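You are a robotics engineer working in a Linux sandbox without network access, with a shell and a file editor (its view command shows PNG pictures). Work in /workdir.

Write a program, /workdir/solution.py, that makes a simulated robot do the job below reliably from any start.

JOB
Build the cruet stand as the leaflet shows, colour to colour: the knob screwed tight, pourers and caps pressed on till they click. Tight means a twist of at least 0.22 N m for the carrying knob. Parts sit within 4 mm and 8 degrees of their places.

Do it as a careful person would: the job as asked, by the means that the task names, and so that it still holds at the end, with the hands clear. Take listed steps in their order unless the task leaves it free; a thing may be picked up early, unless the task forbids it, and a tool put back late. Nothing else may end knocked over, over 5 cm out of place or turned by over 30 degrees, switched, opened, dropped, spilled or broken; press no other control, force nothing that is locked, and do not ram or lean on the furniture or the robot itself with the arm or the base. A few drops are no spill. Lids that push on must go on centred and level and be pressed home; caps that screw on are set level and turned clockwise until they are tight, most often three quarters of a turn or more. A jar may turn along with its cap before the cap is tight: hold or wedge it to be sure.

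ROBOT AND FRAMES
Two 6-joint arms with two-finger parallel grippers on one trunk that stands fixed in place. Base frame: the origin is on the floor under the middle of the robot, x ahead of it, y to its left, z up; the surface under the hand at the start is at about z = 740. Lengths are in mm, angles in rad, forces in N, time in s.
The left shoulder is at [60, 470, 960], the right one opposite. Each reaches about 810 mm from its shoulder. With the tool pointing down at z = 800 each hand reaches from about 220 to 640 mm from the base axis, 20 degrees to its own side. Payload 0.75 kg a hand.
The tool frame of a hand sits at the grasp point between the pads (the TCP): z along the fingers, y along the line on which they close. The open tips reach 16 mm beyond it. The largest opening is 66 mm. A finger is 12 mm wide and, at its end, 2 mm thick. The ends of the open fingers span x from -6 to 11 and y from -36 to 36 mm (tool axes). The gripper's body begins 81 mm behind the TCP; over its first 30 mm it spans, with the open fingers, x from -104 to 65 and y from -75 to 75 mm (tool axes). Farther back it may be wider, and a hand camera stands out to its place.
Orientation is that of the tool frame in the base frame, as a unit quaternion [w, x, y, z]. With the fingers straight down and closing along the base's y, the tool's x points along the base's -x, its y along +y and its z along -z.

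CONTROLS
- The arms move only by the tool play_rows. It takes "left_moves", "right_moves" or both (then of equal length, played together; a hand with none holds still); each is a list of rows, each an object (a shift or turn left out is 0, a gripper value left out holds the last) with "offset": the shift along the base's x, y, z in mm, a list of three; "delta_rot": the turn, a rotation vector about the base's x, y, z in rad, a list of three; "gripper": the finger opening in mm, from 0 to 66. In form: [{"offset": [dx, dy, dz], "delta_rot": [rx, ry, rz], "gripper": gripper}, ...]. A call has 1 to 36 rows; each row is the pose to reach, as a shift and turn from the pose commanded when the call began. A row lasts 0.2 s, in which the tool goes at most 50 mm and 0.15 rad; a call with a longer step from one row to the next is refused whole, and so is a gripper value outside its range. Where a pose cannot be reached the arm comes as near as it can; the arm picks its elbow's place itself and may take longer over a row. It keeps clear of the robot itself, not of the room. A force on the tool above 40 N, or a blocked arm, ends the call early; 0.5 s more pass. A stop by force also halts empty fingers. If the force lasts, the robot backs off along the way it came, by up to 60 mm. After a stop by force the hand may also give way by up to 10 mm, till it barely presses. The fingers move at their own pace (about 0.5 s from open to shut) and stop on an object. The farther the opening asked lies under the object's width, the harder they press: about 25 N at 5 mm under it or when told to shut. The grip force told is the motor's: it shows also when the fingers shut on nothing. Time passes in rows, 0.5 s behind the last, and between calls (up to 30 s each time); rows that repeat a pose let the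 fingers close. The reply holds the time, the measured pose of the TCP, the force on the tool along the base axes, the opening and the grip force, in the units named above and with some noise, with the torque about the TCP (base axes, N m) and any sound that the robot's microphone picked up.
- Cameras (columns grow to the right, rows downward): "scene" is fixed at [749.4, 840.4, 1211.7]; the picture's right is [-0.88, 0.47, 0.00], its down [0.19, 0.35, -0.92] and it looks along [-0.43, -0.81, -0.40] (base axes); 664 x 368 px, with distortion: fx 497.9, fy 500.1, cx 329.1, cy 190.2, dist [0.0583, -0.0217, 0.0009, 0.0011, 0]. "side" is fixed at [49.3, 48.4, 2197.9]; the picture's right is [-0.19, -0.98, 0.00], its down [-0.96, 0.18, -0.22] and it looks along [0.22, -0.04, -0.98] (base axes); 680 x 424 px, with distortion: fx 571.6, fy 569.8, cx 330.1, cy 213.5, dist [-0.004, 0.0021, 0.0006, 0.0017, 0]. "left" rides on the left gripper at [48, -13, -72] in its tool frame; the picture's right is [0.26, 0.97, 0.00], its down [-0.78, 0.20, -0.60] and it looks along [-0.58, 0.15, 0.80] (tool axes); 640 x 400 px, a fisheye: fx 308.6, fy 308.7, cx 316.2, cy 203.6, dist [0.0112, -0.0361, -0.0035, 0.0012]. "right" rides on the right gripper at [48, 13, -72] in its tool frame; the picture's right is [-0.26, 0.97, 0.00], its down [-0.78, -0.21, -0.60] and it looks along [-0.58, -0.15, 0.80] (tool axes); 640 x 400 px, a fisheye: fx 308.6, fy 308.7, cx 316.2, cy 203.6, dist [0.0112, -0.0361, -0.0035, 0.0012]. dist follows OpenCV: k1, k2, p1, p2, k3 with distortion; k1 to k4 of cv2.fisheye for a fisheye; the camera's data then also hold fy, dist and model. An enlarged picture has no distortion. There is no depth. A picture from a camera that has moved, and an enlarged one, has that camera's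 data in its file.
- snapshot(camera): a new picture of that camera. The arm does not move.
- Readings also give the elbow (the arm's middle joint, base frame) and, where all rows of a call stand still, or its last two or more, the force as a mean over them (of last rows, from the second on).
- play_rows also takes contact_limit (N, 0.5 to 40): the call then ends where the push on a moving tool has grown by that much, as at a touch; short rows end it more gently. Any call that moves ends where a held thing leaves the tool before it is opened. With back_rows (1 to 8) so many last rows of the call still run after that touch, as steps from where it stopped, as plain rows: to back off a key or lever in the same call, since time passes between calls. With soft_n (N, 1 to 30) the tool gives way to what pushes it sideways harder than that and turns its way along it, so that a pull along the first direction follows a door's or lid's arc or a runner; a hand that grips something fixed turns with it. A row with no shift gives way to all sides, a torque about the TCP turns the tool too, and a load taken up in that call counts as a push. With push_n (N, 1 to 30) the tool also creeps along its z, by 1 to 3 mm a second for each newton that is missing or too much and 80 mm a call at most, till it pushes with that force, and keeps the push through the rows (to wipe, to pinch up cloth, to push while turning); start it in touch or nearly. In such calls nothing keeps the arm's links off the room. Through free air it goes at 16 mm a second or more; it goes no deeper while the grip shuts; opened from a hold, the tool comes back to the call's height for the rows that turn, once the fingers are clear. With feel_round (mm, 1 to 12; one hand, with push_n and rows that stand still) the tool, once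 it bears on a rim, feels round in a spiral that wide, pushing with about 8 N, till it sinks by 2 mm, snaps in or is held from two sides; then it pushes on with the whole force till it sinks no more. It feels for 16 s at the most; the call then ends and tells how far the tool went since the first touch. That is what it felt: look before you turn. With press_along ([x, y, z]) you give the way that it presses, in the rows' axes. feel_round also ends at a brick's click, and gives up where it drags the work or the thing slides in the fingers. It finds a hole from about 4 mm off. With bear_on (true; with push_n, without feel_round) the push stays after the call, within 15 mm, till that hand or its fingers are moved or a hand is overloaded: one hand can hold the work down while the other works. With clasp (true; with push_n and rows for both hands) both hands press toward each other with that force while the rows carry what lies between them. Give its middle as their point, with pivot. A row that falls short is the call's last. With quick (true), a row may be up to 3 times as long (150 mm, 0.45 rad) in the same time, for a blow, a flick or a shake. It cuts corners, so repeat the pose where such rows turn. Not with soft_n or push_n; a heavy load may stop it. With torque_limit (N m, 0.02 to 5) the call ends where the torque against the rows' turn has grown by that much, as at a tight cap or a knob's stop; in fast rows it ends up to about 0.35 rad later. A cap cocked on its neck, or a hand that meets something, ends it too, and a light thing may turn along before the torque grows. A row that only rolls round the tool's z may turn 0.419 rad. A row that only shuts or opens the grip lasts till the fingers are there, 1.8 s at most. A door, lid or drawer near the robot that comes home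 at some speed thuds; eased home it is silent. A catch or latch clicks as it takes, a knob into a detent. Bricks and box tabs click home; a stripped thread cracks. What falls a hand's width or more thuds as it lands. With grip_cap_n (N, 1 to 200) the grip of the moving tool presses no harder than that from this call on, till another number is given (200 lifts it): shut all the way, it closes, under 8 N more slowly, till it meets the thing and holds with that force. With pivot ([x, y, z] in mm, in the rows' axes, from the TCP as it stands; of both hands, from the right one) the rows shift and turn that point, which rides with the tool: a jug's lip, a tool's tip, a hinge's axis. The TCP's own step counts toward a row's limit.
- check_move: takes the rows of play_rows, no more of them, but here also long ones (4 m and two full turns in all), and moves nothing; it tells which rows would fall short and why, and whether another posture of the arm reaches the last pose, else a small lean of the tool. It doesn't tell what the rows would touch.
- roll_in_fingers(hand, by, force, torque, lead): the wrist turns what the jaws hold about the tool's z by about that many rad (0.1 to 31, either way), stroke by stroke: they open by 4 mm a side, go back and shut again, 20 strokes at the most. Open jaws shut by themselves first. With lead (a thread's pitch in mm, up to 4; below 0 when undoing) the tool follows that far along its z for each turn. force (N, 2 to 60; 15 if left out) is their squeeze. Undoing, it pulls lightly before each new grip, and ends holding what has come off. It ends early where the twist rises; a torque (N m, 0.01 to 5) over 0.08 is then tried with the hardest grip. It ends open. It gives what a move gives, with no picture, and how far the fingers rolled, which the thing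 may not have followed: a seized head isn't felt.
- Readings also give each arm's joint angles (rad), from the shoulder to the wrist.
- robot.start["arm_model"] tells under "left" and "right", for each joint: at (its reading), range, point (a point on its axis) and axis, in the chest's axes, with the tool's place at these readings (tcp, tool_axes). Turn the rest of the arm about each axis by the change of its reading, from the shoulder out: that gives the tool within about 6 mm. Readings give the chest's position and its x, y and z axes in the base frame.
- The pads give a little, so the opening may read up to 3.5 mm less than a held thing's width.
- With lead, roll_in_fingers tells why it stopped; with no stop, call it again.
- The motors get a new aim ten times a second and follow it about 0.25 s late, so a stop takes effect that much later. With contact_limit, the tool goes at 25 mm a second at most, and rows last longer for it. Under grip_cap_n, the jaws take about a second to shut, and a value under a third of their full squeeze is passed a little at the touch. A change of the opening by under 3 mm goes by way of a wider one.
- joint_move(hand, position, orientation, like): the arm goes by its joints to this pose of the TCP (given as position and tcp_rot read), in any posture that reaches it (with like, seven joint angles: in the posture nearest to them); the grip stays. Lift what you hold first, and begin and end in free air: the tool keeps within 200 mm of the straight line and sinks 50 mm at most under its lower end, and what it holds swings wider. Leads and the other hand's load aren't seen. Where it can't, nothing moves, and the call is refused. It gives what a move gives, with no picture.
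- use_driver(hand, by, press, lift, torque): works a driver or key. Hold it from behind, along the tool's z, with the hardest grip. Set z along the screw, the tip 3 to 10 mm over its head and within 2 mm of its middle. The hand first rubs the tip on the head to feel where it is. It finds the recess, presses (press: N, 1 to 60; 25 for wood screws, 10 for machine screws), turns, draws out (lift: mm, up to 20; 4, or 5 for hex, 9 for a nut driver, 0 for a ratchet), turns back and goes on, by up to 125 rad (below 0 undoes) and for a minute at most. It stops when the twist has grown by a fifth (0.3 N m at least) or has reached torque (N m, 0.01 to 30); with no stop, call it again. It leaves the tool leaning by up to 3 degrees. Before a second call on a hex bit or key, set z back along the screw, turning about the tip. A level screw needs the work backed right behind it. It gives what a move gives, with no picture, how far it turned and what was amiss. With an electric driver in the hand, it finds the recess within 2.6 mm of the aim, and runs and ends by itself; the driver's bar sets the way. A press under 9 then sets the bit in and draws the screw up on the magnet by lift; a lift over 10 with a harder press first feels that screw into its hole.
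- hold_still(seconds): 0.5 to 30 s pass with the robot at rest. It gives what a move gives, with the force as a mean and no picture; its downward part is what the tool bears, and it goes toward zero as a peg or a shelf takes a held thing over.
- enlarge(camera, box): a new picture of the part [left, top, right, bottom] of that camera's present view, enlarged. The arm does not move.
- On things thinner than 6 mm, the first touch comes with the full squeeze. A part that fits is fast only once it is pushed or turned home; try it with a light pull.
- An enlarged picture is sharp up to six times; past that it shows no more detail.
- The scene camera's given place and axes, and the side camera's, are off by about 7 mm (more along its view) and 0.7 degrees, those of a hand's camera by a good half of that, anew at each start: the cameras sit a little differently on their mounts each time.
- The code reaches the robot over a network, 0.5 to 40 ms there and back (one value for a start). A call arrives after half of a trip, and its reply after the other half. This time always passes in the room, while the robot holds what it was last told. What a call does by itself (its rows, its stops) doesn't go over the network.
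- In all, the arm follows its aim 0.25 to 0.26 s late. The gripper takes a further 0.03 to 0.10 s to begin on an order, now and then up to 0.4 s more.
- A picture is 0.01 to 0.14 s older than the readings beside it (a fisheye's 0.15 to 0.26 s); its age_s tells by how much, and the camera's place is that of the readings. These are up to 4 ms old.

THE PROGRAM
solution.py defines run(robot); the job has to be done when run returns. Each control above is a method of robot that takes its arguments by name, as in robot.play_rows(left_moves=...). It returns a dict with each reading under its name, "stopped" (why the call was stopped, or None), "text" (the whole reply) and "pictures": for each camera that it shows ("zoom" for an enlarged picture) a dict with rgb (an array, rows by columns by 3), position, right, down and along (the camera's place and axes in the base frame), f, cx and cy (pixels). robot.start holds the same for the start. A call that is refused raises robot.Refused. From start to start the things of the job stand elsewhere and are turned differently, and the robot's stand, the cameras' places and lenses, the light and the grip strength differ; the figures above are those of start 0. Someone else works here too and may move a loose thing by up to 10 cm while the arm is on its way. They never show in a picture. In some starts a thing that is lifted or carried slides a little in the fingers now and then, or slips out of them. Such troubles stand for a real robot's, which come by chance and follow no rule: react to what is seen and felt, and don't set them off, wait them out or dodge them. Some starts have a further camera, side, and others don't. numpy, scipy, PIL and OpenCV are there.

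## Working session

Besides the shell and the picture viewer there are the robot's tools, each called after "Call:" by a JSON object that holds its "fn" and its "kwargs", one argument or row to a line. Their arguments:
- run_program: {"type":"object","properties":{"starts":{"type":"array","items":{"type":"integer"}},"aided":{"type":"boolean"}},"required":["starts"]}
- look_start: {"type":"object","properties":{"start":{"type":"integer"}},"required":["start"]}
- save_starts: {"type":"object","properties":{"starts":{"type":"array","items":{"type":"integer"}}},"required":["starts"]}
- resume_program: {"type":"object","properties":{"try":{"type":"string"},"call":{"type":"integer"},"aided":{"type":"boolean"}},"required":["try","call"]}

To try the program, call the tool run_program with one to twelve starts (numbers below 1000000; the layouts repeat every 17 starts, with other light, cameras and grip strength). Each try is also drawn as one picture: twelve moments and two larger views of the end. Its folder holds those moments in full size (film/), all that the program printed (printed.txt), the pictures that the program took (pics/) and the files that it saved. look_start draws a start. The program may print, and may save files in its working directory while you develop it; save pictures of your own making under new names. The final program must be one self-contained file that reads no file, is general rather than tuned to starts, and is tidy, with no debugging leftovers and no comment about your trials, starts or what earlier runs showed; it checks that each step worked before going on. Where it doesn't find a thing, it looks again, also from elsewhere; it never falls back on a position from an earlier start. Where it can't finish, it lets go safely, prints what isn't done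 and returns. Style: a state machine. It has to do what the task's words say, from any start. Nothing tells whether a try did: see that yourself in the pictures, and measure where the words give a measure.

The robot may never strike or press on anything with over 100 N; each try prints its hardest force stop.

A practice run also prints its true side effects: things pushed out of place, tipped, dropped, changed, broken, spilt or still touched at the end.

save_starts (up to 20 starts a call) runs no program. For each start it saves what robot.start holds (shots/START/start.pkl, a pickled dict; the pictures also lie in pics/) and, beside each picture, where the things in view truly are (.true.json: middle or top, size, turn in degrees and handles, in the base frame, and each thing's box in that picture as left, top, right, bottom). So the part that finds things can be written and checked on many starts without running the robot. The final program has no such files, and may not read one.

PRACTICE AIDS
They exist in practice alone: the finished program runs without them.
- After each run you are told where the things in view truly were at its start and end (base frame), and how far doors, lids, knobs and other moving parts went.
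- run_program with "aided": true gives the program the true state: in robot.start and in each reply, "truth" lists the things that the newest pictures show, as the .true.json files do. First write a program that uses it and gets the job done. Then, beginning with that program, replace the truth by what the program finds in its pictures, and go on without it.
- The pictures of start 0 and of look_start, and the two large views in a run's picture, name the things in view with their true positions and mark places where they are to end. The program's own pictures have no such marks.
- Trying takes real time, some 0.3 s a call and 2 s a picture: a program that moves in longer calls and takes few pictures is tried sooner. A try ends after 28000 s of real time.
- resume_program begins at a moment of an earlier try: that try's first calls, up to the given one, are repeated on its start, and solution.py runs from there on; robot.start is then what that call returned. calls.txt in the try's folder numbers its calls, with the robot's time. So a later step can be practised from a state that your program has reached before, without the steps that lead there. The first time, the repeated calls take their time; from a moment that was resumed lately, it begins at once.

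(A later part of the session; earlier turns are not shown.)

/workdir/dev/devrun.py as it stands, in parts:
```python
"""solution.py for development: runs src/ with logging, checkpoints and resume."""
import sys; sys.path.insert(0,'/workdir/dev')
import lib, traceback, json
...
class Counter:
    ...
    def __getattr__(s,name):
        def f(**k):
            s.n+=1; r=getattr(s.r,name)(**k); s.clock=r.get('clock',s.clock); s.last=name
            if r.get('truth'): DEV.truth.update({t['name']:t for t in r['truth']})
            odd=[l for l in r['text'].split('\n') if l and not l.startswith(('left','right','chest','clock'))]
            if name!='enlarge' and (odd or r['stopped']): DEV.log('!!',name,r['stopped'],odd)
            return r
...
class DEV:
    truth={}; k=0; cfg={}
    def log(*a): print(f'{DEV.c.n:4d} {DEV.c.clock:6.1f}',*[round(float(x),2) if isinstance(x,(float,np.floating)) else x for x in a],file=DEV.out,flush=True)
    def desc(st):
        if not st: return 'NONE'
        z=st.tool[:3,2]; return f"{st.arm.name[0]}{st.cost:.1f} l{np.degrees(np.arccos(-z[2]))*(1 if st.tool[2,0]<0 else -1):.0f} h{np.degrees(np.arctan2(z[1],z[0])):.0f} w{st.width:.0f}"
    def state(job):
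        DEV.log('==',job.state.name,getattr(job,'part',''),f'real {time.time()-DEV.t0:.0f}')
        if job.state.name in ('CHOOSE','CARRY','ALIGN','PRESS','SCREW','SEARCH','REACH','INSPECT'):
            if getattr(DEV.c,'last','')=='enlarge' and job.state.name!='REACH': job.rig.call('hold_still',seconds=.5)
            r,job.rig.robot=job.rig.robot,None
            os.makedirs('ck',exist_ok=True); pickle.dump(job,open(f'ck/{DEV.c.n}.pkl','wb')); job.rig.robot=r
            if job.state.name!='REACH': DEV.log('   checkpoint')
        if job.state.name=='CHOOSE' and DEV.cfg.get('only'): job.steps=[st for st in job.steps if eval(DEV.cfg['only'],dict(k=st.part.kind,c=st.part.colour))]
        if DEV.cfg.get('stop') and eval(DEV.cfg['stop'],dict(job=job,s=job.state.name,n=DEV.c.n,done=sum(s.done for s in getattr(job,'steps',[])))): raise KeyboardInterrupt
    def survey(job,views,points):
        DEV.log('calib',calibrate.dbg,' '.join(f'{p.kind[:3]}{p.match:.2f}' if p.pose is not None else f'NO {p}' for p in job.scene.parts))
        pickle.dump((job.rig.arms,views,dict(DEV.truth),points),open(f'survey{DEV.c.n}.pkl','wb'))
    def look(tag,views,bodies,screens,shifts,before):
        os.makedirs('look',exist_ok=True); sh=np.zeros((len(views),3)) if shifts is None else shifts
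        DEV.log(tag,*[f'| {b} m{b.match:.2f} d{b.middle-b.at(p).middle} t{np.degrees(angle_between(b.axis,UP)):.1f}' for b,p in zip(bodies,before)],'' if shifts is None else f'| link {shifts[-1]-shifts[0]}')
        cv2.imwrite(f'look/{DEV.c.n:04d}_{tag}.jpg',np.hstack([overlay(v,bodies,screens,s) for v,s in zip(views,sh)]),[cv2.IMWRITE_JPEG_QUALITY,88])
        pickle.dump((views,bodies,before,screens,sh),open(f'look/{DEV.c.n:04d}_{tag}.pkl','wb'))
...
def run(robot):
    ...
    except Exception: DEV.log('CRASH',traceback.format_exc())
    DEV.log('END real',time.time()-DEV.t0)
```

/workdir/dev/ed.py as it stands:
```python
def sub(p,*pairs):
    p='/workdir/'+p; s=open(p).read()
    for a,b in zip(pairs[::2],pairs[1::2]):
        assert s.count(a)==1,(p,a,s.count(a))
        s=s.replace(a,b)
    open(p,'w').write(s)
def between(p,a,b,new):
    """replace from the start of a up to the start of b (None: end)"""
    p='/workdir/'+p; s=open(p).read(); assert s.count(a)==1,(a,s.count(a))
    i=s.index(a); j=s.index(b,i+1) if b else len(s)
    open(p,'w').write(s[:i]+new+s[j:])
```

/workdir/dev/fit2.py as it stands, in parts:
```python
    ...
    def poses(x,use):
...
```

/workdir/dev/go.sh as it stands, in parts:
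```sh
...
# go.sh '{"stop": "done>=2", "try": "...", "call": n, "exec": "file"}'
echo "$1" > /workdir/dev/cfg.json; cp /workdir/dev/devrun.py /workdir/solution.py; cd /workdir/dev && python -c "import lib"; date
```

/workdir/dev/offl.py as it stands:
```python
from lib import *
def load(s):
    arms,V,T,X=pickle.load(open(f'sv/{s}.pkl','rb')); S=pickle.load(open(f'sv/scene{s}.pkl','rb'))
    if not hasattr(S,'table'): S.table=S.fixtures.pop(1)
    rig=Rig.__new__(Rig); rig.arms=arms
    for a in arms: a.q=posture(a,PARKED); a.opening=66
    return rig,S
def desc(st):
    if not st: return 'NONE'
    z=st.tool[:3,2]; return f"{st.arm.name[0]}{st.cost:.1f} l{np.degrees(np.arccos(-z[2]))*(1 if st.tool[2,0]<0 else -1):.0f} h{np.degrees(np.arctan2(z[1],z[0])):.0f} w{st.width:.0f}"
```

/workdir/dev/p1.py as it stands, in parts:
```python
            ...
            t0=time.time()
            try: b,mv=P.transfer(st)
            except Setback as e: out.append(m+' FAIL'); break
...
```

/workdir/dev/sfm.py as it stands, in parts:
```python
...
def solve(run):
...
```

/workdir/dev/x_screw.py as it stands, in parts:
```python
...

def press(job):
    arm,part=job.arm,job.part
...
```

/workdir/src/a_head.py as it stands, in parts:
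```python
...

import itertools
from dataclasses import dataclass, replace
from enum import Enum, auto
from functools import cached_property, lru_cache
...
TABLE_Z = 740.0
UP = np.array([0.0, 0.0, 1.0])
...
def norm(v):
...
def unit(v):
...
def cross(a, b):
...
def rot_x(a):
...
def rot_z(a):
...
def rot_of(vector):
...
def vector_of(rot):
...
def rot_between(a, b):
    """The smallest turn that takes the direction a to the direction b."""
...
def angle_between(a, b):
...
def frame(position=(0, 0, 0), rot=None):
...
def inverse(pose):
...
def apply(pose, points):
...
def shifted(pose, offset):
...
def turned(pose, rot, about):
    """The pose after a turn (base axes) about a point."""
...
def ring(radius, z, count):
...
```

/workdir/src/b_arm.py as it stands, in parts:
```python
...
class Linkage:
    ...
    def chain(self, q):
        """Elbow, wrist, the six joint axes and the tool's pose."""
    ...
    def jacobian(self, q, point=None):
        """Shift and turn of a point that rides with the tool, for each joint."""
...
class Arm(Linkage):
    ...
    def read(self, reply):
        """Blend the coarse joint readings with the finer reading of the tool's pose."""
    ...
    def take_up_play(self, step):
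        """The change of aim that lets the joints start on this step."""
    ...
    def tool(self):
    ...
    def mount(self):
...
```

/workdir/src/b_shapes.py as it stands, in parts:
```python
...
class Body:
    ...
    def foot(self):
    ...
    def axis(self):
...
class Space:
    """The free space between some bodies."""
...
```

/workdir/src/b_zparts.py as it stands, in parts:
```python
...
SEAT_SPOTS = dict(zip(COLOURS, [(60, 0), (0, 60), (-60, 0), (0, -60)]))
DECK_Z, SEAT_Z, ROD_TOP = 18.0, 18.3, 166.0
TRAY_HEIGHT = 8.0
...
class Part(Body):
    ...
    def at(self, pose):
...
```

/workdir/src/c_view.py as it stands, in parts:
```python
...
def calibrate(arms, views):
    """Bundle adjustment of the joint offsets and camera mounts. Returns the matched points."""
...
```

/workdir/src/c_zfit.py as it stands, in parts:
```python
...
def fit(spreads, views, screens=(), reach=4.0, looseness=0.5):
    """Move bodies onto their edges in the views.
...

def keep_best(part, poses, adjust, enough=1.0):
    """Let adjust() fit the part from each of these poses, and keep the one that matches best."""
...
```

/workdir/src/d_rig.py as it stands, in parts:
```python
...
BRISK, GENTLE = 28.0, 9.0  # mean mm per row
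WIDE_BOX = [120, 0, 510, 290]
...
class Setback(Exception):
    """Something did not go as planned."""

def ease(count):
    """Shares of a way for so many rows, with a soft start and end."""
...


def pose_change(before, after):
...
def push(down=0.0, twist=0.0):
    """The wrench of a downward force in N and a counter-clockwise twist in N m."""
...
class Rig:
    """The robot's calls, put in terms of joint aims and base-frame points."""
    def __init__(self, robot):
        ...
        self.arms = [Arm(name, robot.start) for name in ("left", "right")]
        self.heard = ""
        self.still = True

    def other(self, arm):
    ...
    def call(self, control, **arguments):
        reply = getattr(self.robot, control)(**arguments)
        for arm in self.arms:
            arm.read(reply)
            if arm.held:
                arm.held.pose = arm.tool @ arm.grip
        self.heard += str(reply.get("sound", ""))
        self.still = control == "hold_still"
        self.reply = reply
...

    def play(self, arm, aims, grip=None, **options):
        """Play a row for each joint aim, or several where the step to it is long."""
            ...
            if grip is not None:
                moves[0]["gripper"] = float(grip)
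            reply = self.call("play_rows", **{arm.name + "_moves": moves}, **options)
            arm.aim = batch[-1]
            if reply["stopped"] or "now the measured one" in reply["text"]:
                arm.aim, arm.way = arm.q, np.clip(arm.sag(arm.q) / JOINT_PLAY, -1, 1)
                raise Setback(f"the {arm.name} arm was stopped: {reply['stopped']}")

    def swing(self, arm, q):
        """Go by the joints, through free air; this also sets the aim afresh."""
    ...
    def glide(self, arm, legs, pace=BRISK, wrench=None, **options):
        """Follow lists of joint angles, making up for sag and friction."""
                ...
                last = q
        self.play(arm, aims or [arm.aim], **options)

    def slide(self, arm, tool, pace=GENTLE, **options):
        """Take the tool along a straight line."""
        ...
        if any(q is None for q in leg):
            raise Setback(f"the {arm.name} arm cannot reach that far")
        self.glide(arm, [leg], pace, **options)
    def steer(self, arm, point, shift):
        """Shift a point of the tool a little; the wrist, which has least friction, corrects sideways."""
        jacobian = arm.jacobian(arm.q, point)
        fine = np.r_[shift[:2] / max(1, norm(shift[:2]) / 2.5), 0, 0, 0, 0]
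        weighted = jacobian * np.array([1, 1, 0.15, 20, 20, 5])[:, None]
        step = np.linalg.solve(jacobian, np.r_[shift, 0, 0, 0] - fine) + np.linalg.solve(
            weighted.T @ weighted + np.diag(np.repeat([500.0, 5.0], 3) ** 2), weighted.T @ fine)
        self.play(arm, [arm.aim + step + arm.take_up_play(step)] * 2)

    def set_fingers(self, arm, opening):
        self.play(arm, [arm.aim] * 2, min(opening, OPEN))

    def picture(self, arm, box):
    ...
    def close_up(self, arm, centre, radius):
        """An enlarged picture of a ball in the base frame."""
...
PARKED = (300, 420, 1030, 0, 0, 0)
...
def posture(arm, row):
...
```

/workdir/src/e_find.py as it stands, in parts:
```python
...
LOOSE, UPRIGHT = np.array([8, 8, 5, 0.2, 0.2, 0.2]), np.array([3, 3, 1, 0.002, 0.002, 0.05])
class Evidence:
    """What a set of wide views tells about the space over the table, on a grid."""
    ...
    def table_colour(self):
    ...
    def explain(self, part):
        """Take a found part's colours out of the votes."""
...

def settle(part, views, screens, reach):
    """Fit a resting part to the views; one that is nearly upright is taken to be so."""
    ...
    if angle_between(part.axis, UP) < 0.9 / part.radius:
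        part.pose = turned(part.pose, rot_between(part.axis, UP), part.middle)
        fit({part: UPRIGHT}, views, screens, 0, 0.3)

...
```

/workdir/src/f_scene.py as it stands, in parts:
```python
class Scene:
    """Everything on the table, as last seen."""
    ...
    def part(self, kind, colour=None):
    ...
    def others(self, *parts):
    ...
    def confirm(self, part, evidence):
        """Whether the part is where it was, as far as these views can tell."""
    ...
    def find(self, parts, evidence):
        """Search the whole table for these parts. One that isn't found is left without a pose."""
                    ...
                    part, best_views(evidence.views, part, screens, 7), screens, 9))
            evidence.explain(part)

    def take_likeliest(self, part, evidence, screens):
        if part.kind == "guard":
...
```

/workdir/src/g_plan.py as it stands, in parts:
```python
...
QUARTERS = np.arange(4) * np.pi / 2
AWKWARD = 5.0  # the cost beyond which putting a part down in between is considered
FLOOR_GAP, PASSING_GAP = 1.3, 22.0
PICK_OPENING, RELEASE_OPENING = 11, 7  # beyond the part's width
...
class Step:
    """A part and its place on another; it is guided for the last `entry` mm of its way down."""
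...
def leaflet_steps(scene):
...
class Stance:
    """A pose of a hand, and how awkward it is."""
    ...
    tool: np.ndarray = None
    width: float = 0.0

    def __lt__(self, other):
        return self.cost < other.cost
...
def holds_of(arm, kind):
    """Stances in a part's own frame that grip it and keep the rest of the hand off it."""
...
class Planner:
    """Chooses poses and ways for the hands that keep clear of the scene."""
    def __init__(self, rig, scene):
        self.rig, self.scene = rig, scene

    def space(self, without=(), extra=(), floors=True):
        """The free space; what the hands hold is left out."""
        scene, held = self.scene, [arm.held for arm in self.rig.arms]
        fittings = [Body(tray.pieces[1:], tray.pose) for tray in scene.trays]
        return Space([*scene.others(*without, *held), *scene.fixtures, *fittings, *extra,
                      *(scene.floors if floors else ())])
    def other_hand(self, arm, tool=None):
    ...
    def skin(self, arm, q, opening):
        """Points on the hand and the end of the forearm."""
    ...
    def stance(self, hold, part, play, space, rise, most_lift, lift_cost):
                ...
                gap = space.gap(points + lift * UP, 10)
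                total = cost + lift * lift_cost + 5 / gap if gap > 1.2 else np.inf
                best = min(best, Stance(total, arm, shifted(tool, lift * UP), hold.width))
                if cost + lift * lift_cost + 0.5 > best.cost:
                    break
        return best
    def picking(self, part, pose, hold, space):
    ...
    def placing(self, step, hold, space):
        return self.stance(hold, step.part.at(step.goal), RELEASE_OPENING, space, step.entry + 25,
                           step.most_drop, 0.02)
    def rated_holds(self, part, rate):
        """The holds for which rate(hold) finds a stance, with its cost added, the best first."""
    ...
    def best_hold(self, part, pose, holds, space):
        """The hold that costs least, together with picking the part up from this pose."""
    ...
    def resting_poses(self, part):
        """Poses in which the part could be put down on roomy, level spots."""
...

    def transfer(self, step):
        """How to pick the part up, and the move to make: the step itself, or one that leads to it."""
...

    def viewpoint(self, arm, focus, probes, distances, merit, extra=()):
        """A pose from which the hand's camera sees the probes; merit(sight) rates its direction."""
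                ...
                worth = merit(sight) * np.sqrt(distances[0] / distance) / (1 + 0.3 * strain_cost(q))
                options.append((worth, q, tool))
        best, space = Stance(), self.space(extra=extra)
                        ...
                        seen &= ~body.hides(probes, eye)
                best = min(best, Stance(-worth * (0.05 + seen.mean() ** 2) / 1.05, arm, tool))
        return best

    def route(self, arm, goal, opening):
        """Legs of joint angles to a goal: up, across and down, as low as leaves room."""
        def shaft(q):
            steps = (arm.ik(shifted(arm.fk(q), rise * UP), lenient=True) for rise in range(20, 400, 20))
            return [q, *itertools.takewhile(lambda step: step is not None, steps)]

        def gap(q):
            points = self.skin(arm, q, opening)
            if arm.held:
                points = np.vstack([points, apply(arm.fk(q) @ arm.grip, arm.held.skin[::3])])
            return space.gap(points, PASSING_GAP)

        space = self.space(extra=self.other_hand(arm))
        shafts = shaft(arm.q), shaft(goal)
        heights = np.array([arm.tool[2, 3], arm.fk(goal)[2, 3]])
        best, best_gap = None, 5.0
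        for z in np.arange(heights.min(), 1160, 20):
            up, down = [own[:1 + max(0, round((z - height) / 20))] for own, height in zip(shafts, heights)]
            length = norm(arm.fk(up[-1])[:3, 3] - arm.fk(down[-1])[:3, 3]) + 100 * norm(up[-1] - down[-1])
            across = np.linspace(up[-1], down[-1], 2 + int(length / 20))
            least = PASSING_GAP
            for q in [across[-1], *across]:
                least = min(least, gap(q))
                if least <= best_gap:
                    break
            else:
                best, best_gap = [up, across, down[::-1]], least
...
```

```bash
cd /workdir/dev; export OMP_NUM_THREADS=1 OPENBLAS_NUM_THREADS=1; sed -i 's/"pourer": \[(22, 27)\]/"pourer": [(23, 27)]/' ../src/g_plan.py; time (seq 170 186 | xargs -P 2 -n 1 python p1.py 2>&1 | sed -E 's/\| [a-z]+ +[lr][23]\.[0-9] l-?[0-9]+ h-?[0-9]+ w[0-9]+ ?(\||$)/\1/g; s/\| [a-z]+ +[lr][23]\.[0-9] l-?[0-9]+ h-?[0-9]+ w[0-9]+ ?(\||$)/\1/g' | cut -c1-420)
```

```text
1 34s coll  l3.4 l48 h29 w26 | pourb r0.8 l42 h-178 w27 -> [340.  50. 740.] [0. 0. 1.] (2s) l0.8 l30 h20 w27 
0 44s coll  l3.2 l30 h-154 w26 | capr FAIL
2 46s cruer l0.9 l30 h-1 w48 -> [313. 350. 764.] [0. 1. 0.] (7s) l0.7 l-48 h-90 w48 
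3 38s coll  l2.7 l-45 h-100 w26 
5 31s coll  l3.3 l36 h83 w26 
4 47s capg r4.0 l-11 h-87 w14 
6 33s coll  l3.3 l42 h-115 w26 
7 36s coll  l3.3 l48 h-168 w26 | capg r3.8 l21 h-103 w14 -> [ 448. -200.  754.] [-1.  0.  0.] (4s) r3.4 l-36 h-0 w14
8 35s coll  l3.5 l30 h91 w26 
9 27s coll  l3.4 l54 h-167 w26 | pourg r0.8 l30 h93 w27 -> [394. -75. 740.] [0. 0. 1.] (1s) l0.8 l30 h-40 w27 
10 22s cruer l1.0 l40 h7 w48 -> [396.  85. 764.] [-0.7 -0.7  0. ] (2s) l0.8 l-31 h28 w48 
11 31s coll  l3.2 l20 h-165 w26 
12 25s coll  FAIL 
13 33s coll  FAIL 
14 32s coll  l3.3 l54 h-111 w26 
15 37s cruer l0.8 l30 h-9 w48 -> [350. -40. 764.] [-0.7 -0.7  0. ] (5s) r0.8 l-12 h-14 w48 
16 42s coll  l3.4 l36 h95 w26 
real	5m6.740s
user	9m46.027s
sys	0m1.703s
```

```bash
cd /workdir/dev; export OMP_NUM_THREADS=1 OPENBLAS_NUM_THREADS=1; cat > p2.py <<'E'
from offl import *
rig,S=load(170); P=Planner(rig,S); p=S.part('cap','red'); print(p.middle,p.axis,S.stand.foot,S.leaflet.foot, apply(inverse(S.leaflet.pose),p.middle))
print([(str(o),(o.middle-p.middle).round()) for o in S.others(p) if norm(o.middle-p.middle)<200])
for name,sp in (('start',P.space([p])),('nostand',P.space([p,S.stand])),('table',Space(S.floors))):
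    H=P.rated_holds(p,lambda h:P.picking(p,p.pose,h,sp)); print(name,[desc(P.picking(p,p.pose,h,sp)) for h in H[:6]])
for s in (170,172,178,180,183):
    rig,S=load(s); print(s%17,[(str(o),(o.middle-S.stand.foot).round()) for o in S.others(S.stand) if norm(o.middle-S.stand.foot)<170])
E
python p2.py
```

```text
[580.45  20.33 748.63] [-0. -0.  1.] [435.43  29.01 739.77] [631.88  70.17 740.51] [-56.5  -43.99   8.23]
[('stand', array([-145.,    9.,   74.]))]
start ['l2.7 l-30 h-32 w14', 'r2.7 l-45 h48 w14', 'l3.6 l30 h-42 w14', 'l3.7 l54 h-72 w14', 'l3.9 l36 h-42 w14', 'l4.1 l48 h-72 w14']
nostand ['l2.4 l-45 h-12 w14', 'r2.5 l-45 h28 w14', 'l2.7 l-30 h-32 w14', 'l3.6 l30 h-42 w14', 'l3.7 l54 h-72 w14', 'l3.9 l36 h-42 w14']
table ['l2.4 l-45 h-12 w14', 'r2.5 l-45 h28 w14', 'l2.7 l-30 h-32 w14', 'l3.6 l30 h-42 w14', 'l3.7 l54 h-72 w14', 'l3.9 l36 h-42 w14']
0 [('green pourer', array([-127.,   23.,   28.])), ('blue pourer', array([-135.,  -93.,   28.])), ('red cap', array([145.,  -9.,   9.]))]
2 [('knob', array([149.,  39.,  34.]))]
8 [('knob', array([137., -16.,  34.])), ('green cap', array([ -80., -123.,    7.])), ('blue cap', array([ -50., -161.,   17.]))]
10 [('green pourer', array([148., -69.,  28.])), ('green cap', array([ 118., -121.,    9.]))]
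13 [('red cap', array([-131.,  -26.,    9.]))]
```

```bash
cd /workdir; cat > src/h_job.py <<'E'
# --------------------------------------------------------------------------- the job

IN_HAND = np.array([4, 4, 6, 0.1, 0.1, 0.05])
FIXED = np.array([2, 2, 1, 0.002, 0.002, 0.01])
SEEN = 0.42  # the least match of a thing that is where it is thought to be
MOST_SETBACKS = 10  # for one part


class State(Enum):
    SURVEY = auto()
    SEARCH = auto()
    CHOOSE = auto()
    LOOK = auto()
    REACH = auto()
    GRASP = auto()
    SET_DOWN = auto()
    CARRY = auto()
    ALIGN = auto()
    INSERT = auto()
    PRESS = auto()
    SCREW = auto()
    RELEASE = auto()
    CHECK = auto()
    INSPECT = auto()
    RECOVER = auto()
    GIVE_UP = auto()
    END = auto()


class Lost(Setback):
    """A thing is not where it was thought to be."""


class Job:
    """The state machine. Each state is a method of the same name that returns the next state."""

    def __init__(self, robot):
        self.rig = Rig(robot)
        self.state = State.SURVEY
        self.scene = self.planner = None
        self.steps = []
        self.step = self.part = None  # the step of the leaflet in hand, and its part
        self.move = None  # that step, or one that puts the part down in between
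        self.arm = self.rig.arms[0]
        self.pick = self.place = None  # stances of the hand
        self.in_the_way = []  # what will have been built when a part that is moved early is needed
        self.views = []
        self.trouble = None
        self.setbacks = self.searches = 0

    def run(self):
        while self.state is not State.END:
            DEV.state(self)  # DEV
            try:
                self.state = getattr(self, self.state.name.lower())()
            except Setback as trouble:
                print(f"Setback: {trouble}")
                DEV.log("SETBACK", trouble)  # DEV
                self.trouble, self.state = trouble, State.RECOVER

    # ----- moving

    def travel(self, arm, tool, opening=None):
        q = arm.ik(tool, lenient=True)
        if q is None:
            raise Setback(f"the {arm.name} arm cannot reach that far")
        if norm(q - arm.q) > 0.03 or opening is not None and abs(opening - arm.opening) > 2:
            widest = max(arm.opening, opening or 0)
            self.rig.glide(arm, self.planner.route(arm, q, widest), grip=opening)

    def park(self, arm):
        if norm(posture(arm, PARKED) - arm.q) > 0.1:
            self.travel(arm, arm.fk(posture(arm, PARKED)))

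    def lift(self, arm, rise):
        """Raise the hand by so much, or as far as the arm goes straight up."""
        self.rig.glide(arm, [self.planner.shaft(arm, arm.q, np.arange(5, rise + 1, 5))], GENTLE)

    def nearest_arm(self, point):
        return min(self.rig.arms, key=lambda arm: (bool(arm.held), norm(point - arm.shoulder)))

    def has_grip(self):
        return abs(self.arm.opening - self.pick.width + 1) < 3.5

    def let_go(self):
        self.rig.relax(self.arm)
        self.arm.held = None
        self.rig.set_fingers(self.arm, max(self.pick.width, self.arm.opening) + RELEASE_OPENING)

    def hold(self):
        """The hand's present stance in the frame of the part."""
        return Stance(0, self.arm, inverse(self.arm.grip), self.pick.width)

    def tool_for(self, height):
        """The tool pose that holds the part square to its place, this far above it."""
        goal, grip = self.move.goal, self.arm.grip
        rot = (self.place.tool @ grip)[:3, :3]
        rot = rot_between(rot[:, 2], goal[:3, 2]) @ rot
        if self.part.kind == "guard":
            rot = max((goal[:3, :3] @ rot_z(spin) for spin in QUARTERS), key=lambda r: r[:, 0] @ rot[:, 0])
        return frame(goal[:3, 3] + height * UP, rot) @ inverse(grip)

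    def miss(self):
        """From the part's foot to its place."""
        return self.move.goal[:3, 3] - self.part.foot

    def height(self):
        return -self.miss()[2]

    def lower_to(self, height, most_lag=11):
        """Go down in short steps that also correct sideways. Tells whether the part got that low."""
        aimed = self.height()
        while self.height() > height + 1 and self.height() - aimed < most_lag:
            step = min(3.5, self.height() - height + 1)
            self.rig.steer(self.arm, self.part.foot, np.r_[self.miss()[:2], -step])
            aimed -= step
            DEV.log("lower", height, "aimed", aimed, self.miss(), self.rig.reply[self.arm.name + "_force"])  # DEV
        return self.height() <= height + 1

    def close_on_part(self, tool):
        """Ease the open fingers down to this pose and shut them."""
        rig, arm = self.rig, self.arm
        rig.slide(arm, shifted(tool, 9 * UP))
        for _ in range(7):
            miss = apply(tool, PAD) - apply(arm.tool, PAD)
            DEV.log("grasp miss", miss)  # DEV
            if miss[2] > -0.7:
                break
            rig.steer(arm, apply(arm.tool, PAD), np.r_[miss[:2], max(miss[2], -4)])
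        self.take_hold()

    def take_hold(self):
        arm, part = self.arm, self.part
        self.rig.set_fingers(arm, 0)
        DEV.log("closed", arm.opening, arm.grip_force, self.pick.width)  # DEV
        if not self.has_grip():
            raise Setback(f"the fingers missed the {part}")
        arm.held, arm.grip = part, inverse(arm.tool) @ part.pose
        arm.grip[1, 3] = 0

    # ----- looking

    def fit_part(self, tag, spreads, views, starts, rare_starts=()):
        """Fit the part, and what else is named, from several poses. Returns the cameras' shifts."""
        part, screens = self.part, self.scene.others(*spreads)
        before = {body: body.pose for body in spreads if body is not part}
        logged = [body.pose for body in spreads]  # DEV

        def adjust(reach=7):
            for body, pose in before.items():
                body.pose = pose
            return fit(spreads, views, screens, reach, 0.6)

        adjust(4)
        improve(part, starts, adjust)
        improve(part, rare_starts, adjust, SEEN + 0.08)
        shifts = adjust(4)
        DEV.look(tag, views, list(spreads), screens, shifts, logged)  # DEV
        return shifts

    def expect(self, body, match):
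        if match < SEEN - 0.05 * min(self.searches, 3):
            raise Lost(f"the {body} is not where it was")

    def both_views(self):
        """Close-ups of the part and the mouth of its place, by the working hand and by the other."""
        arm, part = self.arm, self.part
        mouth = self.step.goal[:3, 3] + min(self.step.entry, self.height() + part.height) * UP
        size = {"cruet": 75, "guard": 85, "column": 55}.get(part.kind, 38)
        middle = (part.foot + mouth) / 2
        return [self.rig.close_up(arm, (middle + part.middle) / 2, min(size, 55)),
                self.rig.close_up(self.rig.other(arm), middle, size)]

    def measure(self):
        """Find how the part sits in the fingers, and where its place is."""
        arm, part, base = self.arm, self.part, self.step.base
        views = self.both_views()
        if not self.has_grip():
            raise Setback(f"the {part} has slipped")
        slid = [shifted(part.pose, rise * UP) for rise in (0, -7, 5, -14, -22, -32)]
        swung = [turned(pose, rot_of(angle * arm.tool[:3, 1]), apply(arm.tool, PAD))
                 for angle in (0.3, -0.3, 0.7, -0.7, 1.1, -1.1) for pose in slid[:2]]
        shifts = self.fit_part("measure", {part: IN_HAND, base: FIXED}, views, slid[:3], slid[3:] + swung)
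        for body in (part, base):
            body.pose = shifted(body.pose, -shifts[0])
        if part.match < SEEN - 0.1:
            raise Setback(f"the {part} cannot be made out in the fingers")
        arm.grip = inverse(views[0].tool) @ part.pose

    def follow_stand(self):
        for step in self.steps:
            if step.done:
                step.part.pose = step.goal

    def look_round(self, arm, go):
        """Wide views of the arm's half of the table; go(q) takes the arm to each posture."""
        views = []
        for row in SURVEY:
            with suppress(Blocked):
                go(posture(arm, row))
                views.append(self.rig.picture(arm, WIDE_BOX))
        go(posture(arm, PARKED))
        return views

    def look_closer(self, centre):
        """Wide views into the corners round a place."""
        views = []
        for spot in np.r_[centre[:2], TABLE_Z] + ring(125, 15, 5) @ rot_z(self.searches):
            arm = self.nearest_arm(spot)
            with suppress(Blocked):
                self.park(self.rig.other(arm))
                stance = self.planner.viewpoint(arm, spot, spot + ring(25, 0, 8), (300, 360), lambda sight: -sight[2])
                self.travel(arm, stance.tool, OPEN)
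                views.append(self.rig.picture(arm, WIDE_BOX))
        return views

    # ----- states

    def survey(self):
        """Look at the whole table, work out the arms' errors from that, and find everything."""
        rig, views = self.rig, []
        for arm in rig.arms:
            rig.swing(arm, posture(arm, PARKED))
        for arm in rig.arms:
            views += self.look_round(arm, lambda q: rig.swing(arm, q))
        points = calibrate(rig.arms, views)
        for arm in rig.arms:
            arm.gain = TABLE_COLOUR / Evidence([v for v in views if v.arm is arm]).table_colour()
        self.scene = Scene(views, points)
        DEV.survey(self, views, points)  # DEV
        self.planner = Planner(rig, self.scene)
        self.steps = leaflet_steps(self.scene)
        return State.CHOOSE

    def search(self):
        """Look the table over again, and find what has moved or is missing."""
        rig, scene, views = self.rig, self.scene, []
        for arm in rig.arms:
            self.park(arm)
        for arm in rig.arms:
            if not arm.held:
                views += self.look_round(arm, lambda q: self.travel(arm, arm.fk(q), OPEN))
        for body in (self.part, scene.stand) if self.searches else ():
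            if body and body.pose is not None:
                views += self.look_closer(body.middle)
        self.searches += 1
        evidence = Evidence(views)
        if scene.stand.pose is None or not scene.confirm(scene.stand, evidence):
            for step in self.steps:
                if step.done:
                    step.part.pose = None
            scene.find([scene.stand], evidence)
            if scene.stand.pose is None:
                raise Lost("the stand is not to be seen")
        self.follow_stand()
        loose = [step.part for step in self.steps if not step.done and step.part is not self.arm.held]
        scene.find([part for part in loose if part.pose is None or not scene.confirm(part, evidence)], evidence)
        DEV.survey(self, views, None)  # DEV
        return State.CARRY if self.arm.held else State.CHOOSE

    def choose(self):
        """Take up the next step; but first fetch out what the built stand would shut in."""
        waiting = [step for step in self.steps if not step.done]
        if not waiting:
            return State.INSPECT
        if self.scene.stand.pose is None:
            raise Lost("the stand is not to be seen")
        self.step, self.in_the_way = self.planner.next_step(self.steps, self.setbacks // 2)
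        self.part = self.step.part
        missing = [step.part for step in waiting if step.part.pose is None]
        if self.part in missing or missing and len(waiting) == len(self.steps) and not self.searches:
            raise Lost(f"the {missing[0]} is not to be seen")
        return State.LOOK

    def look(self):
        """Look at the part from near by."""
        part, arm = self.part, self.nearest_arm(self.part.middle)
        self.park(self.rig.other(arm))
        probes = apply(part.pose, part.skin[::1 + len(part.skin) // 20])
        stance = self.planner.viewpoint(arm, part.middle, probes, (220, 280, 340),
                                        lambda sight: 1 - abs(abs(sight @ part.axis) - 0.75))
        self.travel(arm, stance.tool, OPEN)
        self.views = [self.rig.close_up(arm, part.middle, part.radius + 25)]
        self.fit_part("look", {part: UPRIGHT if part.axis[2] > 0.9999 else LOOSE / 4}, self.views, [part.pose])
        self.expect(part, part.match)
        return State.REACH

    def reach(self):
        """Plan the grip, bring the hand over the part and look at it once more."""
        part = self.part
        self.pick, self.move = self.planner.transfer(self.step, self.in_the_way)
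        self.arm = arm = self.pick.arm
        DEV.log("pick", DEV.desc(self.pick), self.move is self.step)  # DEV
        self.park(self.rig.other(arm))
        self.travel(arm, shifted(self.pick.tool, 28 * UP), self.pick.width + PICK_OPENING)
        pads = apply(inverse(part.pose) @ self.pick.tool, PAD)
        self.views.append(self.rig.close_up(arm, part.middle, part.radius + 15))
        shifts = self.fit_part("reach", {part: LOOSE / 4}, self.views, [part.pose])
        self.expect(part, part.view_matches[-1] + 0.05)
        part.pose = shifted(part.pose, -shifts[-1])
        self.pick.tool = shifted(self.pick.tool, apply(part.pose, pads) - apply(self.pick.tool, PAD))
        return State.GRASP

    def grasp(self):
        self.close_on_part(self.pick.tool)
        self.lift(self.arm, 25)
        if not self.has_grip():
            raise Setback(f"the {self.part} has slipped")
        return State.CARRY if self.move is self.step else State.SET_DOWN

    def set_down(self):
        """Put the part down where it can be picked up better."""
        self.place = self.planner.picking(self.part, self.move.goal, self.hold(), self.planner.space())
        if self.move is self.step or not self.place:
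            self.place, self.move = self.planner.putting_down(self.part, self.hold())
        self.travel(self.arm, self.tool_for(30))
        self.rig.slide(self.arm, self.tool_for(14))
        self.lower_to(-3, 8)
        return State.RELEASE

    def carry(self):
        """Bring the other hand's camera to watch, and the part over its place."""
        rig, arm, step, stand = self.rig, self.arm, self.step, self.scene.stand
        watcher = rig.other(arm)
        self.move, self.place = step, self.planner.placing(step, self.hold(), self.planner.space())
        DEV.log("place", DEV.desc(self.place))  # DEV
        if not self.place:
            raise Awry(f"the {self.part} cannot be put on as it is held")
        hover, mouth = self.tool_for(step.entry + 12), step.goal[:3, 3] + step.entry * UP
        own_sight = unit(mouth - (hover @ arm.mount)[:3, 3])
        probes = mouth + np.vstack([ring(6, z, 6) for z in (0, 13, 20)])
        stance = self.planner.viewpoint(
            watcher, mouth, probes, (190, 240, 300), lambda sight: 0.2 + norm(cross(sight, own_sight)),
            self.planner.other_hand(watcher)[:1] + self.planner.other_hand(watcher, hover)[:1])
        DEV.log("watch", DEV.desc(stance))  # DEV
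        self.travel(watcher, stance.tool, OPEN)
        view = rig.close_up(watcher, stand.foot + 50 * UP, 115)
        seen = stand.at(stand.pose)
        fit({seen: UPRIGHT}, [view], self.scene.others(stand), 6, 0.1)
        DEV.look("stand", [view], [seen], self.scene.others(stand), None, [stand.pose])  # DEV
        self.expect(stand, seen.match)
        stand.pose = upright(seen)
        self.follow_stand()
        self.travel(arm, self.tool_for(step.entry + 26))
        return State.ALIGN

    def align(self):
        """Square the part up over its place."""
        arm, step = self.arm, self.step
        grip = arm.grip
        self.rig.heard.clear()
        self.measure()
        self.expect(step.base, step.base.match + 0.1)
        shift, turn = pose_change(inverse(grip), inverse(arm.grip))
        if norm(shift) > 4 or norm(turn) > 0.15:
            self.setbacks += 0.25
            return State.CARRY if self.setbacks < MOST_SETBACKS else State.GIVE_UP
        self.rig.slide(arm, self.tool_for(step.entry + 16))
        self.lower_to(step.entry + 9)
        self.measure()
        return State.INSERT

    def insert(self):
        """Lower the part into its place. Where it catches, look, lift it a little and try again."""
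        step, kind = self.step, self.part.kind
        last = {"pourer": State.PRESS, "cap": State.PRESS, "knob": State.SCREW}.get(kind, State.RELEASE)
        gates = [step.entry] + [NECK_TOP - step.spot[2, 3]] * (kind == "guard")
        for gate in gates:
            if self.height() > gate + 12:
                self.rig.slide(self.arm, self.tool_for(gate + 9))
            for attempt in itertools.count(1):
                self.lower_to(gate - 7)
                self.measure()
                DEV.log("gate", gate, attempt, self.miss())  # DEV
                if self.height() < gate - 3.5 and norm(self.miss()[:2]) < 3.5:
                    break
                if attempt == 4:
                    raise Setback(f"the {self.part} does not go in")
                self.lift(self.arm, gate + 10 - self.height())
                self.rig.slide(self.arm, self.tool_for(gate + 13))
        if last is State.RELEASE:
            drop = self.place.lift
            if self.height() > drop + 12:
                self.rig.slide(self.arm, self.tool_for(drop + 5))
            self.lower_to(drop if drop > 2 else -1, 14)
        return last

    def press(self):
        """Press until the part clicks; in between, let it settle and take hold afresh."""
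        rig, arm = self.rig, self.arm
        for most in (11, 14, 17):
            for force in range(5, most + 1, 3):
                if not rig.clicked():
                    rig.slide(arm, self.tool_for(max(0, self.height() - 2)), wrench=push(force))
                    DEV.log("press", force, self.miss(), rig.reply[arm.name + "_force"])  # DEV
            if rig.clicked():
                return State.RELEASE
            self.let_go()
            self.lift(arm, 15)
            self.part.pose = shifted(self.step.goal, 1.5 * UP)
            self.close_on_part(self.planner.pressing(self.step, self.place).tool)
        raise Setback(f"the {self.part} does not click")

    def release(self):
        self.let_go()
        self.part.pose = self.move.goal
        self.lift(self.arm, 30)
        return State.CHECK if self.move is self.step else State.CHOOSE

    def check(self):
        """See that the part sits in its place."""
        part, step = self.part, self.step
        stuck = [shifted(step.goal, rise * UP) for rise in np.arange(0, min(step.entry, 45) + 1, 6)]
        self.fit_part("check", {part: IN_HAND, step.base: FIXED}, self.both_views(), stuck[:2], stuck[2:])
        DEV.log("checked", self.miss(), np.degrees(angle_between(part.axis, UP)))  # DEV
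        self.expect(part, part.match + 0.05)
        if norm(self.miss()) > 3.2 or angle_between(part.axis, UP) > 0.12:
            raise Setback(f"the {part} does not sit in its place")
        print(f"The {part} is in its place.")
        step.done, self.setbacks, self.searches = True, 0, 0
        self.planner.shunned.clear()
        self.follow_stand()
        return State.CHOOSE

    def inspect(self):
        for arm in self.rig.arms:
            self.park(arm)
        return State.END

    def recover(self):
        """Get clear, and decide where to take the work up again."""
        arm, part = self.arm, self.part
        self.setbacks += 1
        if self.setbacks > MOST_SETBACKS:
            return State.GIVE_UP
        if not self.steps:
            return State.SURVEY
        self.planner.shun_last_choices()
        if arm.held and not self.has_grip() and arm.opening < 8:
            arm.held = None
            part.pose = frame(np.r_[part.foot[:2], TABLE_Z])
            self.rig.set_fingers(arm, self.pick.width + RELEASE_OPENING)
            return State.SEARCH
        if arm.held:
            self.lift(arm, 25)
            if isinstance(self.trouble, Lost):
                return State.SEARCH
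            return State.SET_DOWN if isinstance(self.trouble, Awry) or int(self.setbacks) % 3 == 0 else State.CARRY
        if arm.grip_force > 5:
            self.let_go()
        return State.SEARCH if isinstance(self.trouble, Lost) or int(self.setbacks) % 3 == 0 else State.CHOOSE

    def give_up(self):
        """Put down what is held, take the hands away and say what is left."""
        if self.arm.held:
            with suppress(Setback):
                self.set_down()
            with suppress(Setback):
                self.let_go()
        for arm in self.rig.arms if self.steps else ():
            with suppress(Setback):
                self.park(arm)
        left = ", ".join(str(step.part) for step in self.steps if not step.done)
        print(f"Not done: {left or 'the whole job'} ({self.trouble}).")
        return State.END


def run(robot):
    Job(robot).run()
E
python - <<'E'
import sys; sys.path.insert(0,'/workdir/dev')
from ed import *
sub('src/a_head.py','from dataclasses','from contextlib import suppress\nfrom dataclasses')
sub('src/b_zparts.py','DECK_Z, SEAT_Z, ROD_TOP = 18.0, 18.3, 166.0','DECK_Z, SEAT_Z, NECK_TOP, ROD_TOP = 18.0, 18.3, 143.3, 166.0')
between('src/c_zfit.py','def keep_best',None,'''def improve(part, poses, adjust, enough=1.0):
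    """Let adjust() fit the part from each of these poses too, and keep what matches best."""
    best = part.match, part.view_matches, part.pose
    for part.pose in poses:
        if best[0] < enough:
            adjust()
            if part.match > best[0] + 0.01:
                best = part.match, part.view_matches, part.pose
    part.match, part.view_matches, part.pose = best


''')
sub('src/f_scene.py','keep_best(part','improve(part','''            evidence.explain(part)

    def take''','''            if part.kind in ("column", "collar", "washer") and part.axis[2] < 0:
                part.pose = reversed_pose(part)
            evidence.explain(part)

    def take''')
sub('src/e_find.py','''        part.pose = turned(part.pose, rot_between(part.axis, UP), part.middle)
''','''        part.pose = upright(part)
''','def settle(','''def upright(part):
    return turned(part.pose, rot_between(part.axis, UP), part.middle)


def reversed_pose(part):
    return part.pose @ frame(part.height * UP, rot_x(np.pi))


def settle(''')
sub('src/d_rig.py','''def ease(''','''class Blocked(Setback):
    """There is no room for a move; nothing has moved."""


class Awry(Setback):
    """The part is held in a way that won't do."""


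def ease(''','self.heard = ""','self.heard = []','''        reply = getattr(self.robot, control)(**arguments)
''','''        try:
            reply = getattr(self.robot, control)(**arguments)
        except self.robot.Refused as refusal:
            raise Blocked(f"a move was refused: {refusal}") from refusal
''','''        self.heard += str(reply.get("sound", ""))
''','''        self.heard += re.findall("snap|pop|crack", str(reply.get("heard", "")))
''','''    def play(self''','''    def clicked(self):
        return self.heard[-1:] == ["snap"]

    def play(self''','''moves[0]["gripper"] = float(grip)''','''moves[0]["gripper"] = float(min(grip, OPEN))''',
'''            arm.aim = batch[-1]
''','''            arm.aim = batch[-1]
            DEV.motion(arm, len(batch))  # DEV
''',
'''    def set_fingers(self, arm, opening):
        self.play(arm, [arm.aim] * 2, min(opening, OPEN))''','''    def relax(self, arm):
        """Stay in place without pressing."""
        arm.way = np.zeros(6)
        self.play(arm, [arm.q - arm.sag(arm.q)] * 2)

    def set_fingers(self, arm, opening):
        self.play(arm, [arm.aim] * 2, opening)''')
sub('src/a_head.py','import itertools\n','import itertools\nimport re\n')
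between('src/d_rig.py','        fine = np.r_[shift','    def relax','''        fine = np.r_[shift[:2] / max(1, norm(shift[:2]) / 2.5), 0, 0, 0, 0]
        weighted = jacobian * np.array([1, 1, 0.15, 20, 20, 5])[:, None]
        step = np.linalg.solve(weighted.T @ weighted + np.diag(np.repeat([500.0, 5.0], 3) ** 2), weighted.T @ fine)
        rest = np.r_[shift[:2] - fine[:2], min(shift[2] - jacobian[2] @ step, -0.3), 0, 0, 0]
        step += np.linalg.solve(jacobian, rest)
        DEV.asked = arm.q + step, shift, point  # DEV
        self.play(arm, [arm.aim + step + arm.take_up_play(step)] * 2)

''')
sub('src/d_rig.py','''        self.play(arm, aims or''','''        DEV.asked = last, wrench, None  # DEV
        self.play(arm, aims or''')
sub('src/g_plan.py','''    width: float = 0.0
''','''    width: float = 0.0
    lift: float = 0.0  # by which the hand stays above the proper hold
''','''        self.rig, self.scene = rig, scene
''','''        self.rig, self.scene = rig, scene
        self.last_sight = UP
        self.shunned = []  # lines of sight after which something went wrong

    def shun_last_choices(self):
        self.shunned.append(self.last_sight)
''','''                total = cost + lift * lift_cost + 5 / gap if gap > 1.2 else np.inf
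                best = min(best, Stance(total, arm, shifted(tool, lift * UP), hold.width))
''','''                total = cost + lift * lift_cost + 5 / gap if gap > 1.2 else np.inf
                if total < best.cost and all(space.gap(points + (lift + z) * UP, 2) > 1.2 for z in (12, 25, 45)):
                    best = Stance(total, arm, shifted(tool, lift * UP), hold.width, lift)
''','step.entry + 25,','step.entry + 26,')
between('src/g_plan.py','    def transfer(self','    def viewpoint','''    def transfer(self, step, in_the_way):
        """How to pick the part up, and the move to make: the step itself, or one that leads to it."""
        part, space, later = step.part, self.space([step.part]), self.space([step.part], in_the_way)
        if in_the_way:
            wanted, hold = self.rated_holds(part, lambda hold: Stance(0)), Stance()
        else:
            wanted = self.rated_holds(part, lambda hold: self.placing(step, hold, space))
            hold = self.best_hold(part, part.pose, wanted, space)
        if hold.cost > AWKWARD:
            pickable = self.rated_holds(part, lambda hold: self.picking(part, part.pose, hold, space))
            for pose in self.resting_poses(part):
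                first = self.best_hold(part, pose, pickable, later)
                if first:
                    first.cost += min(self.best_hold(part, pose, wanted, later).cost, 20 + norm(pose[:2, 3]))
                    if first < hold:
                        hold, step = first, Step(part, self.scene.table, pose, 0)
        if not hold:
            raise Setback(f"no hand can take hold of the {part}")
        return self.picking(part, part.pose, hold, space), step

    def putting_down(self, part, hold):
        """The stance and the move by which a held part is put on the table."""
        space = self.space()
        options = [(self.picking(part, pose, hold, space), Step(part, self.scene.table, pose, 0))
                   for pose in self.resting_poses(part)]
        if not any(stance for stance, _ in options):
            raise Blocked(f"there is no room to put the {part} down")
        return min(options, key=lambda option: option[0].cost - 3 * option[1].spot[2, 2])

    def pressing(self, step, like):
        """A stance near to the given one that grips a part on its place squarely."""
        space = self.space([step.part])
        stances = [self.placing(step, hold, space) for hold in holds_of(like.arm, step.part.kind)]
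        best = min(filter(None, stances), key=lambda stance: abs(stance.tool[2, 0] - like.tool[2, 0]), default=like)
        spin = vector_of(like.tool[:3, :3] @ best.tool[:3, :3].T)[2]
        return replace(best, tool=turned(best.tool, rot_z(spin), step.goal[:3, 3]))

    def next_step(self, steps, passes):
        """The step to take up, after passing over so many that are equally due.

        A part that could not be reached once the cruets stand comes first, with what will be in its way.
        """
        stand, built = self.scene.stand, {}
        for step in steps:
            built[step.part] = step.part.at(built.get(step.base, stand).pose @ step.spot)
        waiting = [step for step in steps if not step.done]
        for step in waiting if waiting[0].part.kind == "cruet" else ():
            part, before = step.part, list(built.values())[:steps.index(step)]
            if part.kind != "cruet" and part.pose is not None and norm(part.middle - stand.foot) < 200:
                holds = self.rated_holds(part, lambda hold: Stance(0))
                if self.best_hold(part, part.pose, holds, self.space([part], before)).cost > AWKWARD and not passes:
                    return step, before
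        kind = waiting[0].part.kind
        shoulder = self.rig.arms[kind != "cruet"].shoulder
        due = sorted((step for step in waiting if step.part.kind == kind),
                     key=lambda step: -norm(step.goal[:3, 3] - shoulder))
        return due[int(passes) % len(due)], []

''')
sub('src/g_plan.py','''                options.append((worth, q, tool))''','''                worth *= np.prod([min(1, 0.3 + 1.5 * norm(sight - other)) for other in self.shunned])
                options.append((worth, q, tool))''','''arm, tool))
        return best

    def route''','''arm, tool))
        if not best:
            raise Blocked(f"the {arm.name} hand finds no place to look from")
        self.last_sight = unit(focus - apply(best.tool, mount[:3, 3]))
        return best

    def shaft(self, arm, q, rises):
        """Joint angles straight above these, as far as the arm gets."""
        steps = (arm.ik(shifted(arm.fk(q), rise * UP), lenient=True) for rise in rises)
        return [q, *itertools.takewhile(lambda step: step is not None, steps)]

    def crossing(self, arm, begin, end):
        """Joint angles from one posture to another; a held part stays level where the wrist allows it."""
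        length = norm(arm.fk(begin)[:3, 3] - arm.fk(end)[:3, 3]) + 100 * norm(begin - end)
        direct = np.linspace(begin, end, 2 + int(length / 20))
        if not arm.held:
            return direct
        first, turn = arm.fk(begin)[:3, :3], pose_change(arm.fk(begin), arm.fk(end))[1]
        level = []
        for share, q in zip(np.linspace(0, 1, len(direct)), direct):
            rot = rot_of(share * turn) @ first
            level.append(arm.ik(frame(arm.chain(q)[1] + HAND_LENGTH * rot[:, 2], rot), lenient=True))
        level = [begin, *(q for q in level if q is not None), end]
        steps = norm(np.diff(level, axis=0))
        if steps.sum() > 1.6 * norm(end - begin) + 0.3:
            return direct
        return np.vstack([np.linspace(a, b, 2 + int(step / 0.15))[1:] for a, b, step in zip(level, level[1:], steps)])

    def route''')
between('src/g_plan.py','        def shaft(q):','        def gap(q)','''        def shaft(q):
            straight = self.shaft(arm, q, range(20, 400, 20))
            raised = (straight[-1] - [0, 0.035 * k, 0, 0, 0, 0] for k in range(1, 20 - len(straight)))
            return straight + [step for step in raised if step[1] > 0]

''')
between('src/g_plan.py','            length = norm(arm.fk(up','            least = PASSING_GAP','''            across = self.crossing(arm, up[-1], down[-1])
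''')
sub('dev/devrun.py',"s.n+=1; r=getattr(s.r,name)(**k);","s.n+=1; t=time.time(); r=getattr(s.r,name)(**k); DEV.spent[name]=DEV.spent.get(name,0)+np.array([1,time.time()-t]);",
"truth={}; k=0; cfg={}","""truth={}; k=0; cfg={}; spent={}; moves=[]; asked=None
    def motion(arm,rows): DEV.moves.append(dict(n=DEV.c.n,t=DEV.c.clock,arm=arm.name,aim=arm.aim.copy(),q=arm.q.copy(),way=arm.way.copy(),held=arm.held and arm.held.kind,asked=DEV.asked,rows=rows,state=DEV.now,f=DEV.job.rig.reply[arm.name+'_force'],m=DEV.job.rig.reply[arm.name+'_moment'])); DEV.asked=None""",
"        DEV.log('==',","        DEV.now=job.state.name; DEV.job=job; pickle.dump((job.rig.arms,DEV.moves),open('moves.pkl','wb')) if DEV.now in('CHOOSE','RECOVER') else 0\n        DEV.log('==',",
"DEV.log('END real',time.time()-DEV.t0)","DEV.log('END real',time.time()-DEV.t0,'cpu',time.process_time(),DEV.spent)",
"m{b.match:.2f} d","m{b.match:.2f}{\"\".join(f\"/{x:.2f}\" for x in b.view_matches) if len(views)>1 else \"\"} d",
"if name!='enlarge' and (odd or r['stopped']): DEV.log('!!',name,r['stopped'],odd)","if name!='enlarge' and (odd or r['stopped']): DEV.log('!!',name,odd)",
"in ('CHOOSE','CARRY','ALIGN','PRESS','SCREW','SEARCH','REACH','INSPECT'):","in ('CHOOSE','CARRY','ALIGN','PRESS','SCREW','SEARCH','REACH','INSPECT','RECOVER'):",
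"            if getattr(DEV.c,'last','')=='enlarge' and job.state.name!='REACH': job.rig.call('hold_still',seconds=.5)\n","",
"            if job.state.name!='REACH': DEV.log('   checkpoint')\n","",
"import sys; sys.path","import os; os.environ['OMP_NUM_THREADS']=os.environ['OPENBLAS_NUM_THREADS']='1'\nimport sys; sys.path")
s=open('/workdir/dev/x_screw.py').read(); open('/workdir/dev/x_screw.py','w').write(s[:s.index('def press')])
E
cat > dev/sum.sh <<'E'
#!/bin/bash
# short summary of the newest run (or run number $1)
cd /workdir; n=${1:-$(ls runs | tail -1 | cut -c1-3)}; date
for d in runs/${n}_*; do s=${d##*start}; echo "## $d L$((s%17)) placed $(grep -c 'in its place\.' $d/printed.txt)"; grep -E "SETBACK|!!|Error|CRASH|END real|GIVE_UP" $d/log.txt | grep -v "'heard: snap'\]" | cut -c1-${2:-150} | head -${3:-14}; done
E
chmod +x dev/sum.sh; dev/go.sh '{"exec":"/workdir/dev/x_screw.py"}'; cd dev; sed -i 's/P.transfer(st)/P.transfer(st,[])/' p1.py; python -m pyflakes --version 2>/dev/null; python - <<'E'
from offl import *
rig,S=load(170); P=Planner(rig,S); steps=leaflet_steps(S); t=time.time(); st,w=P.next_step(steps,0); print(st.part,len(w),time.time()-t)
b,mv=P.transfer(st,w); print(desc(b),mv.goal[:3,3],time.time()-t)
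E
```

```text
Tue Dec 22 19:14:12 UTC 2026
red cap 15 1.9486687183380127
l2.7 l-30 h-32 w14 [385.61 300.08 748.  ] 9.167004585266113
```

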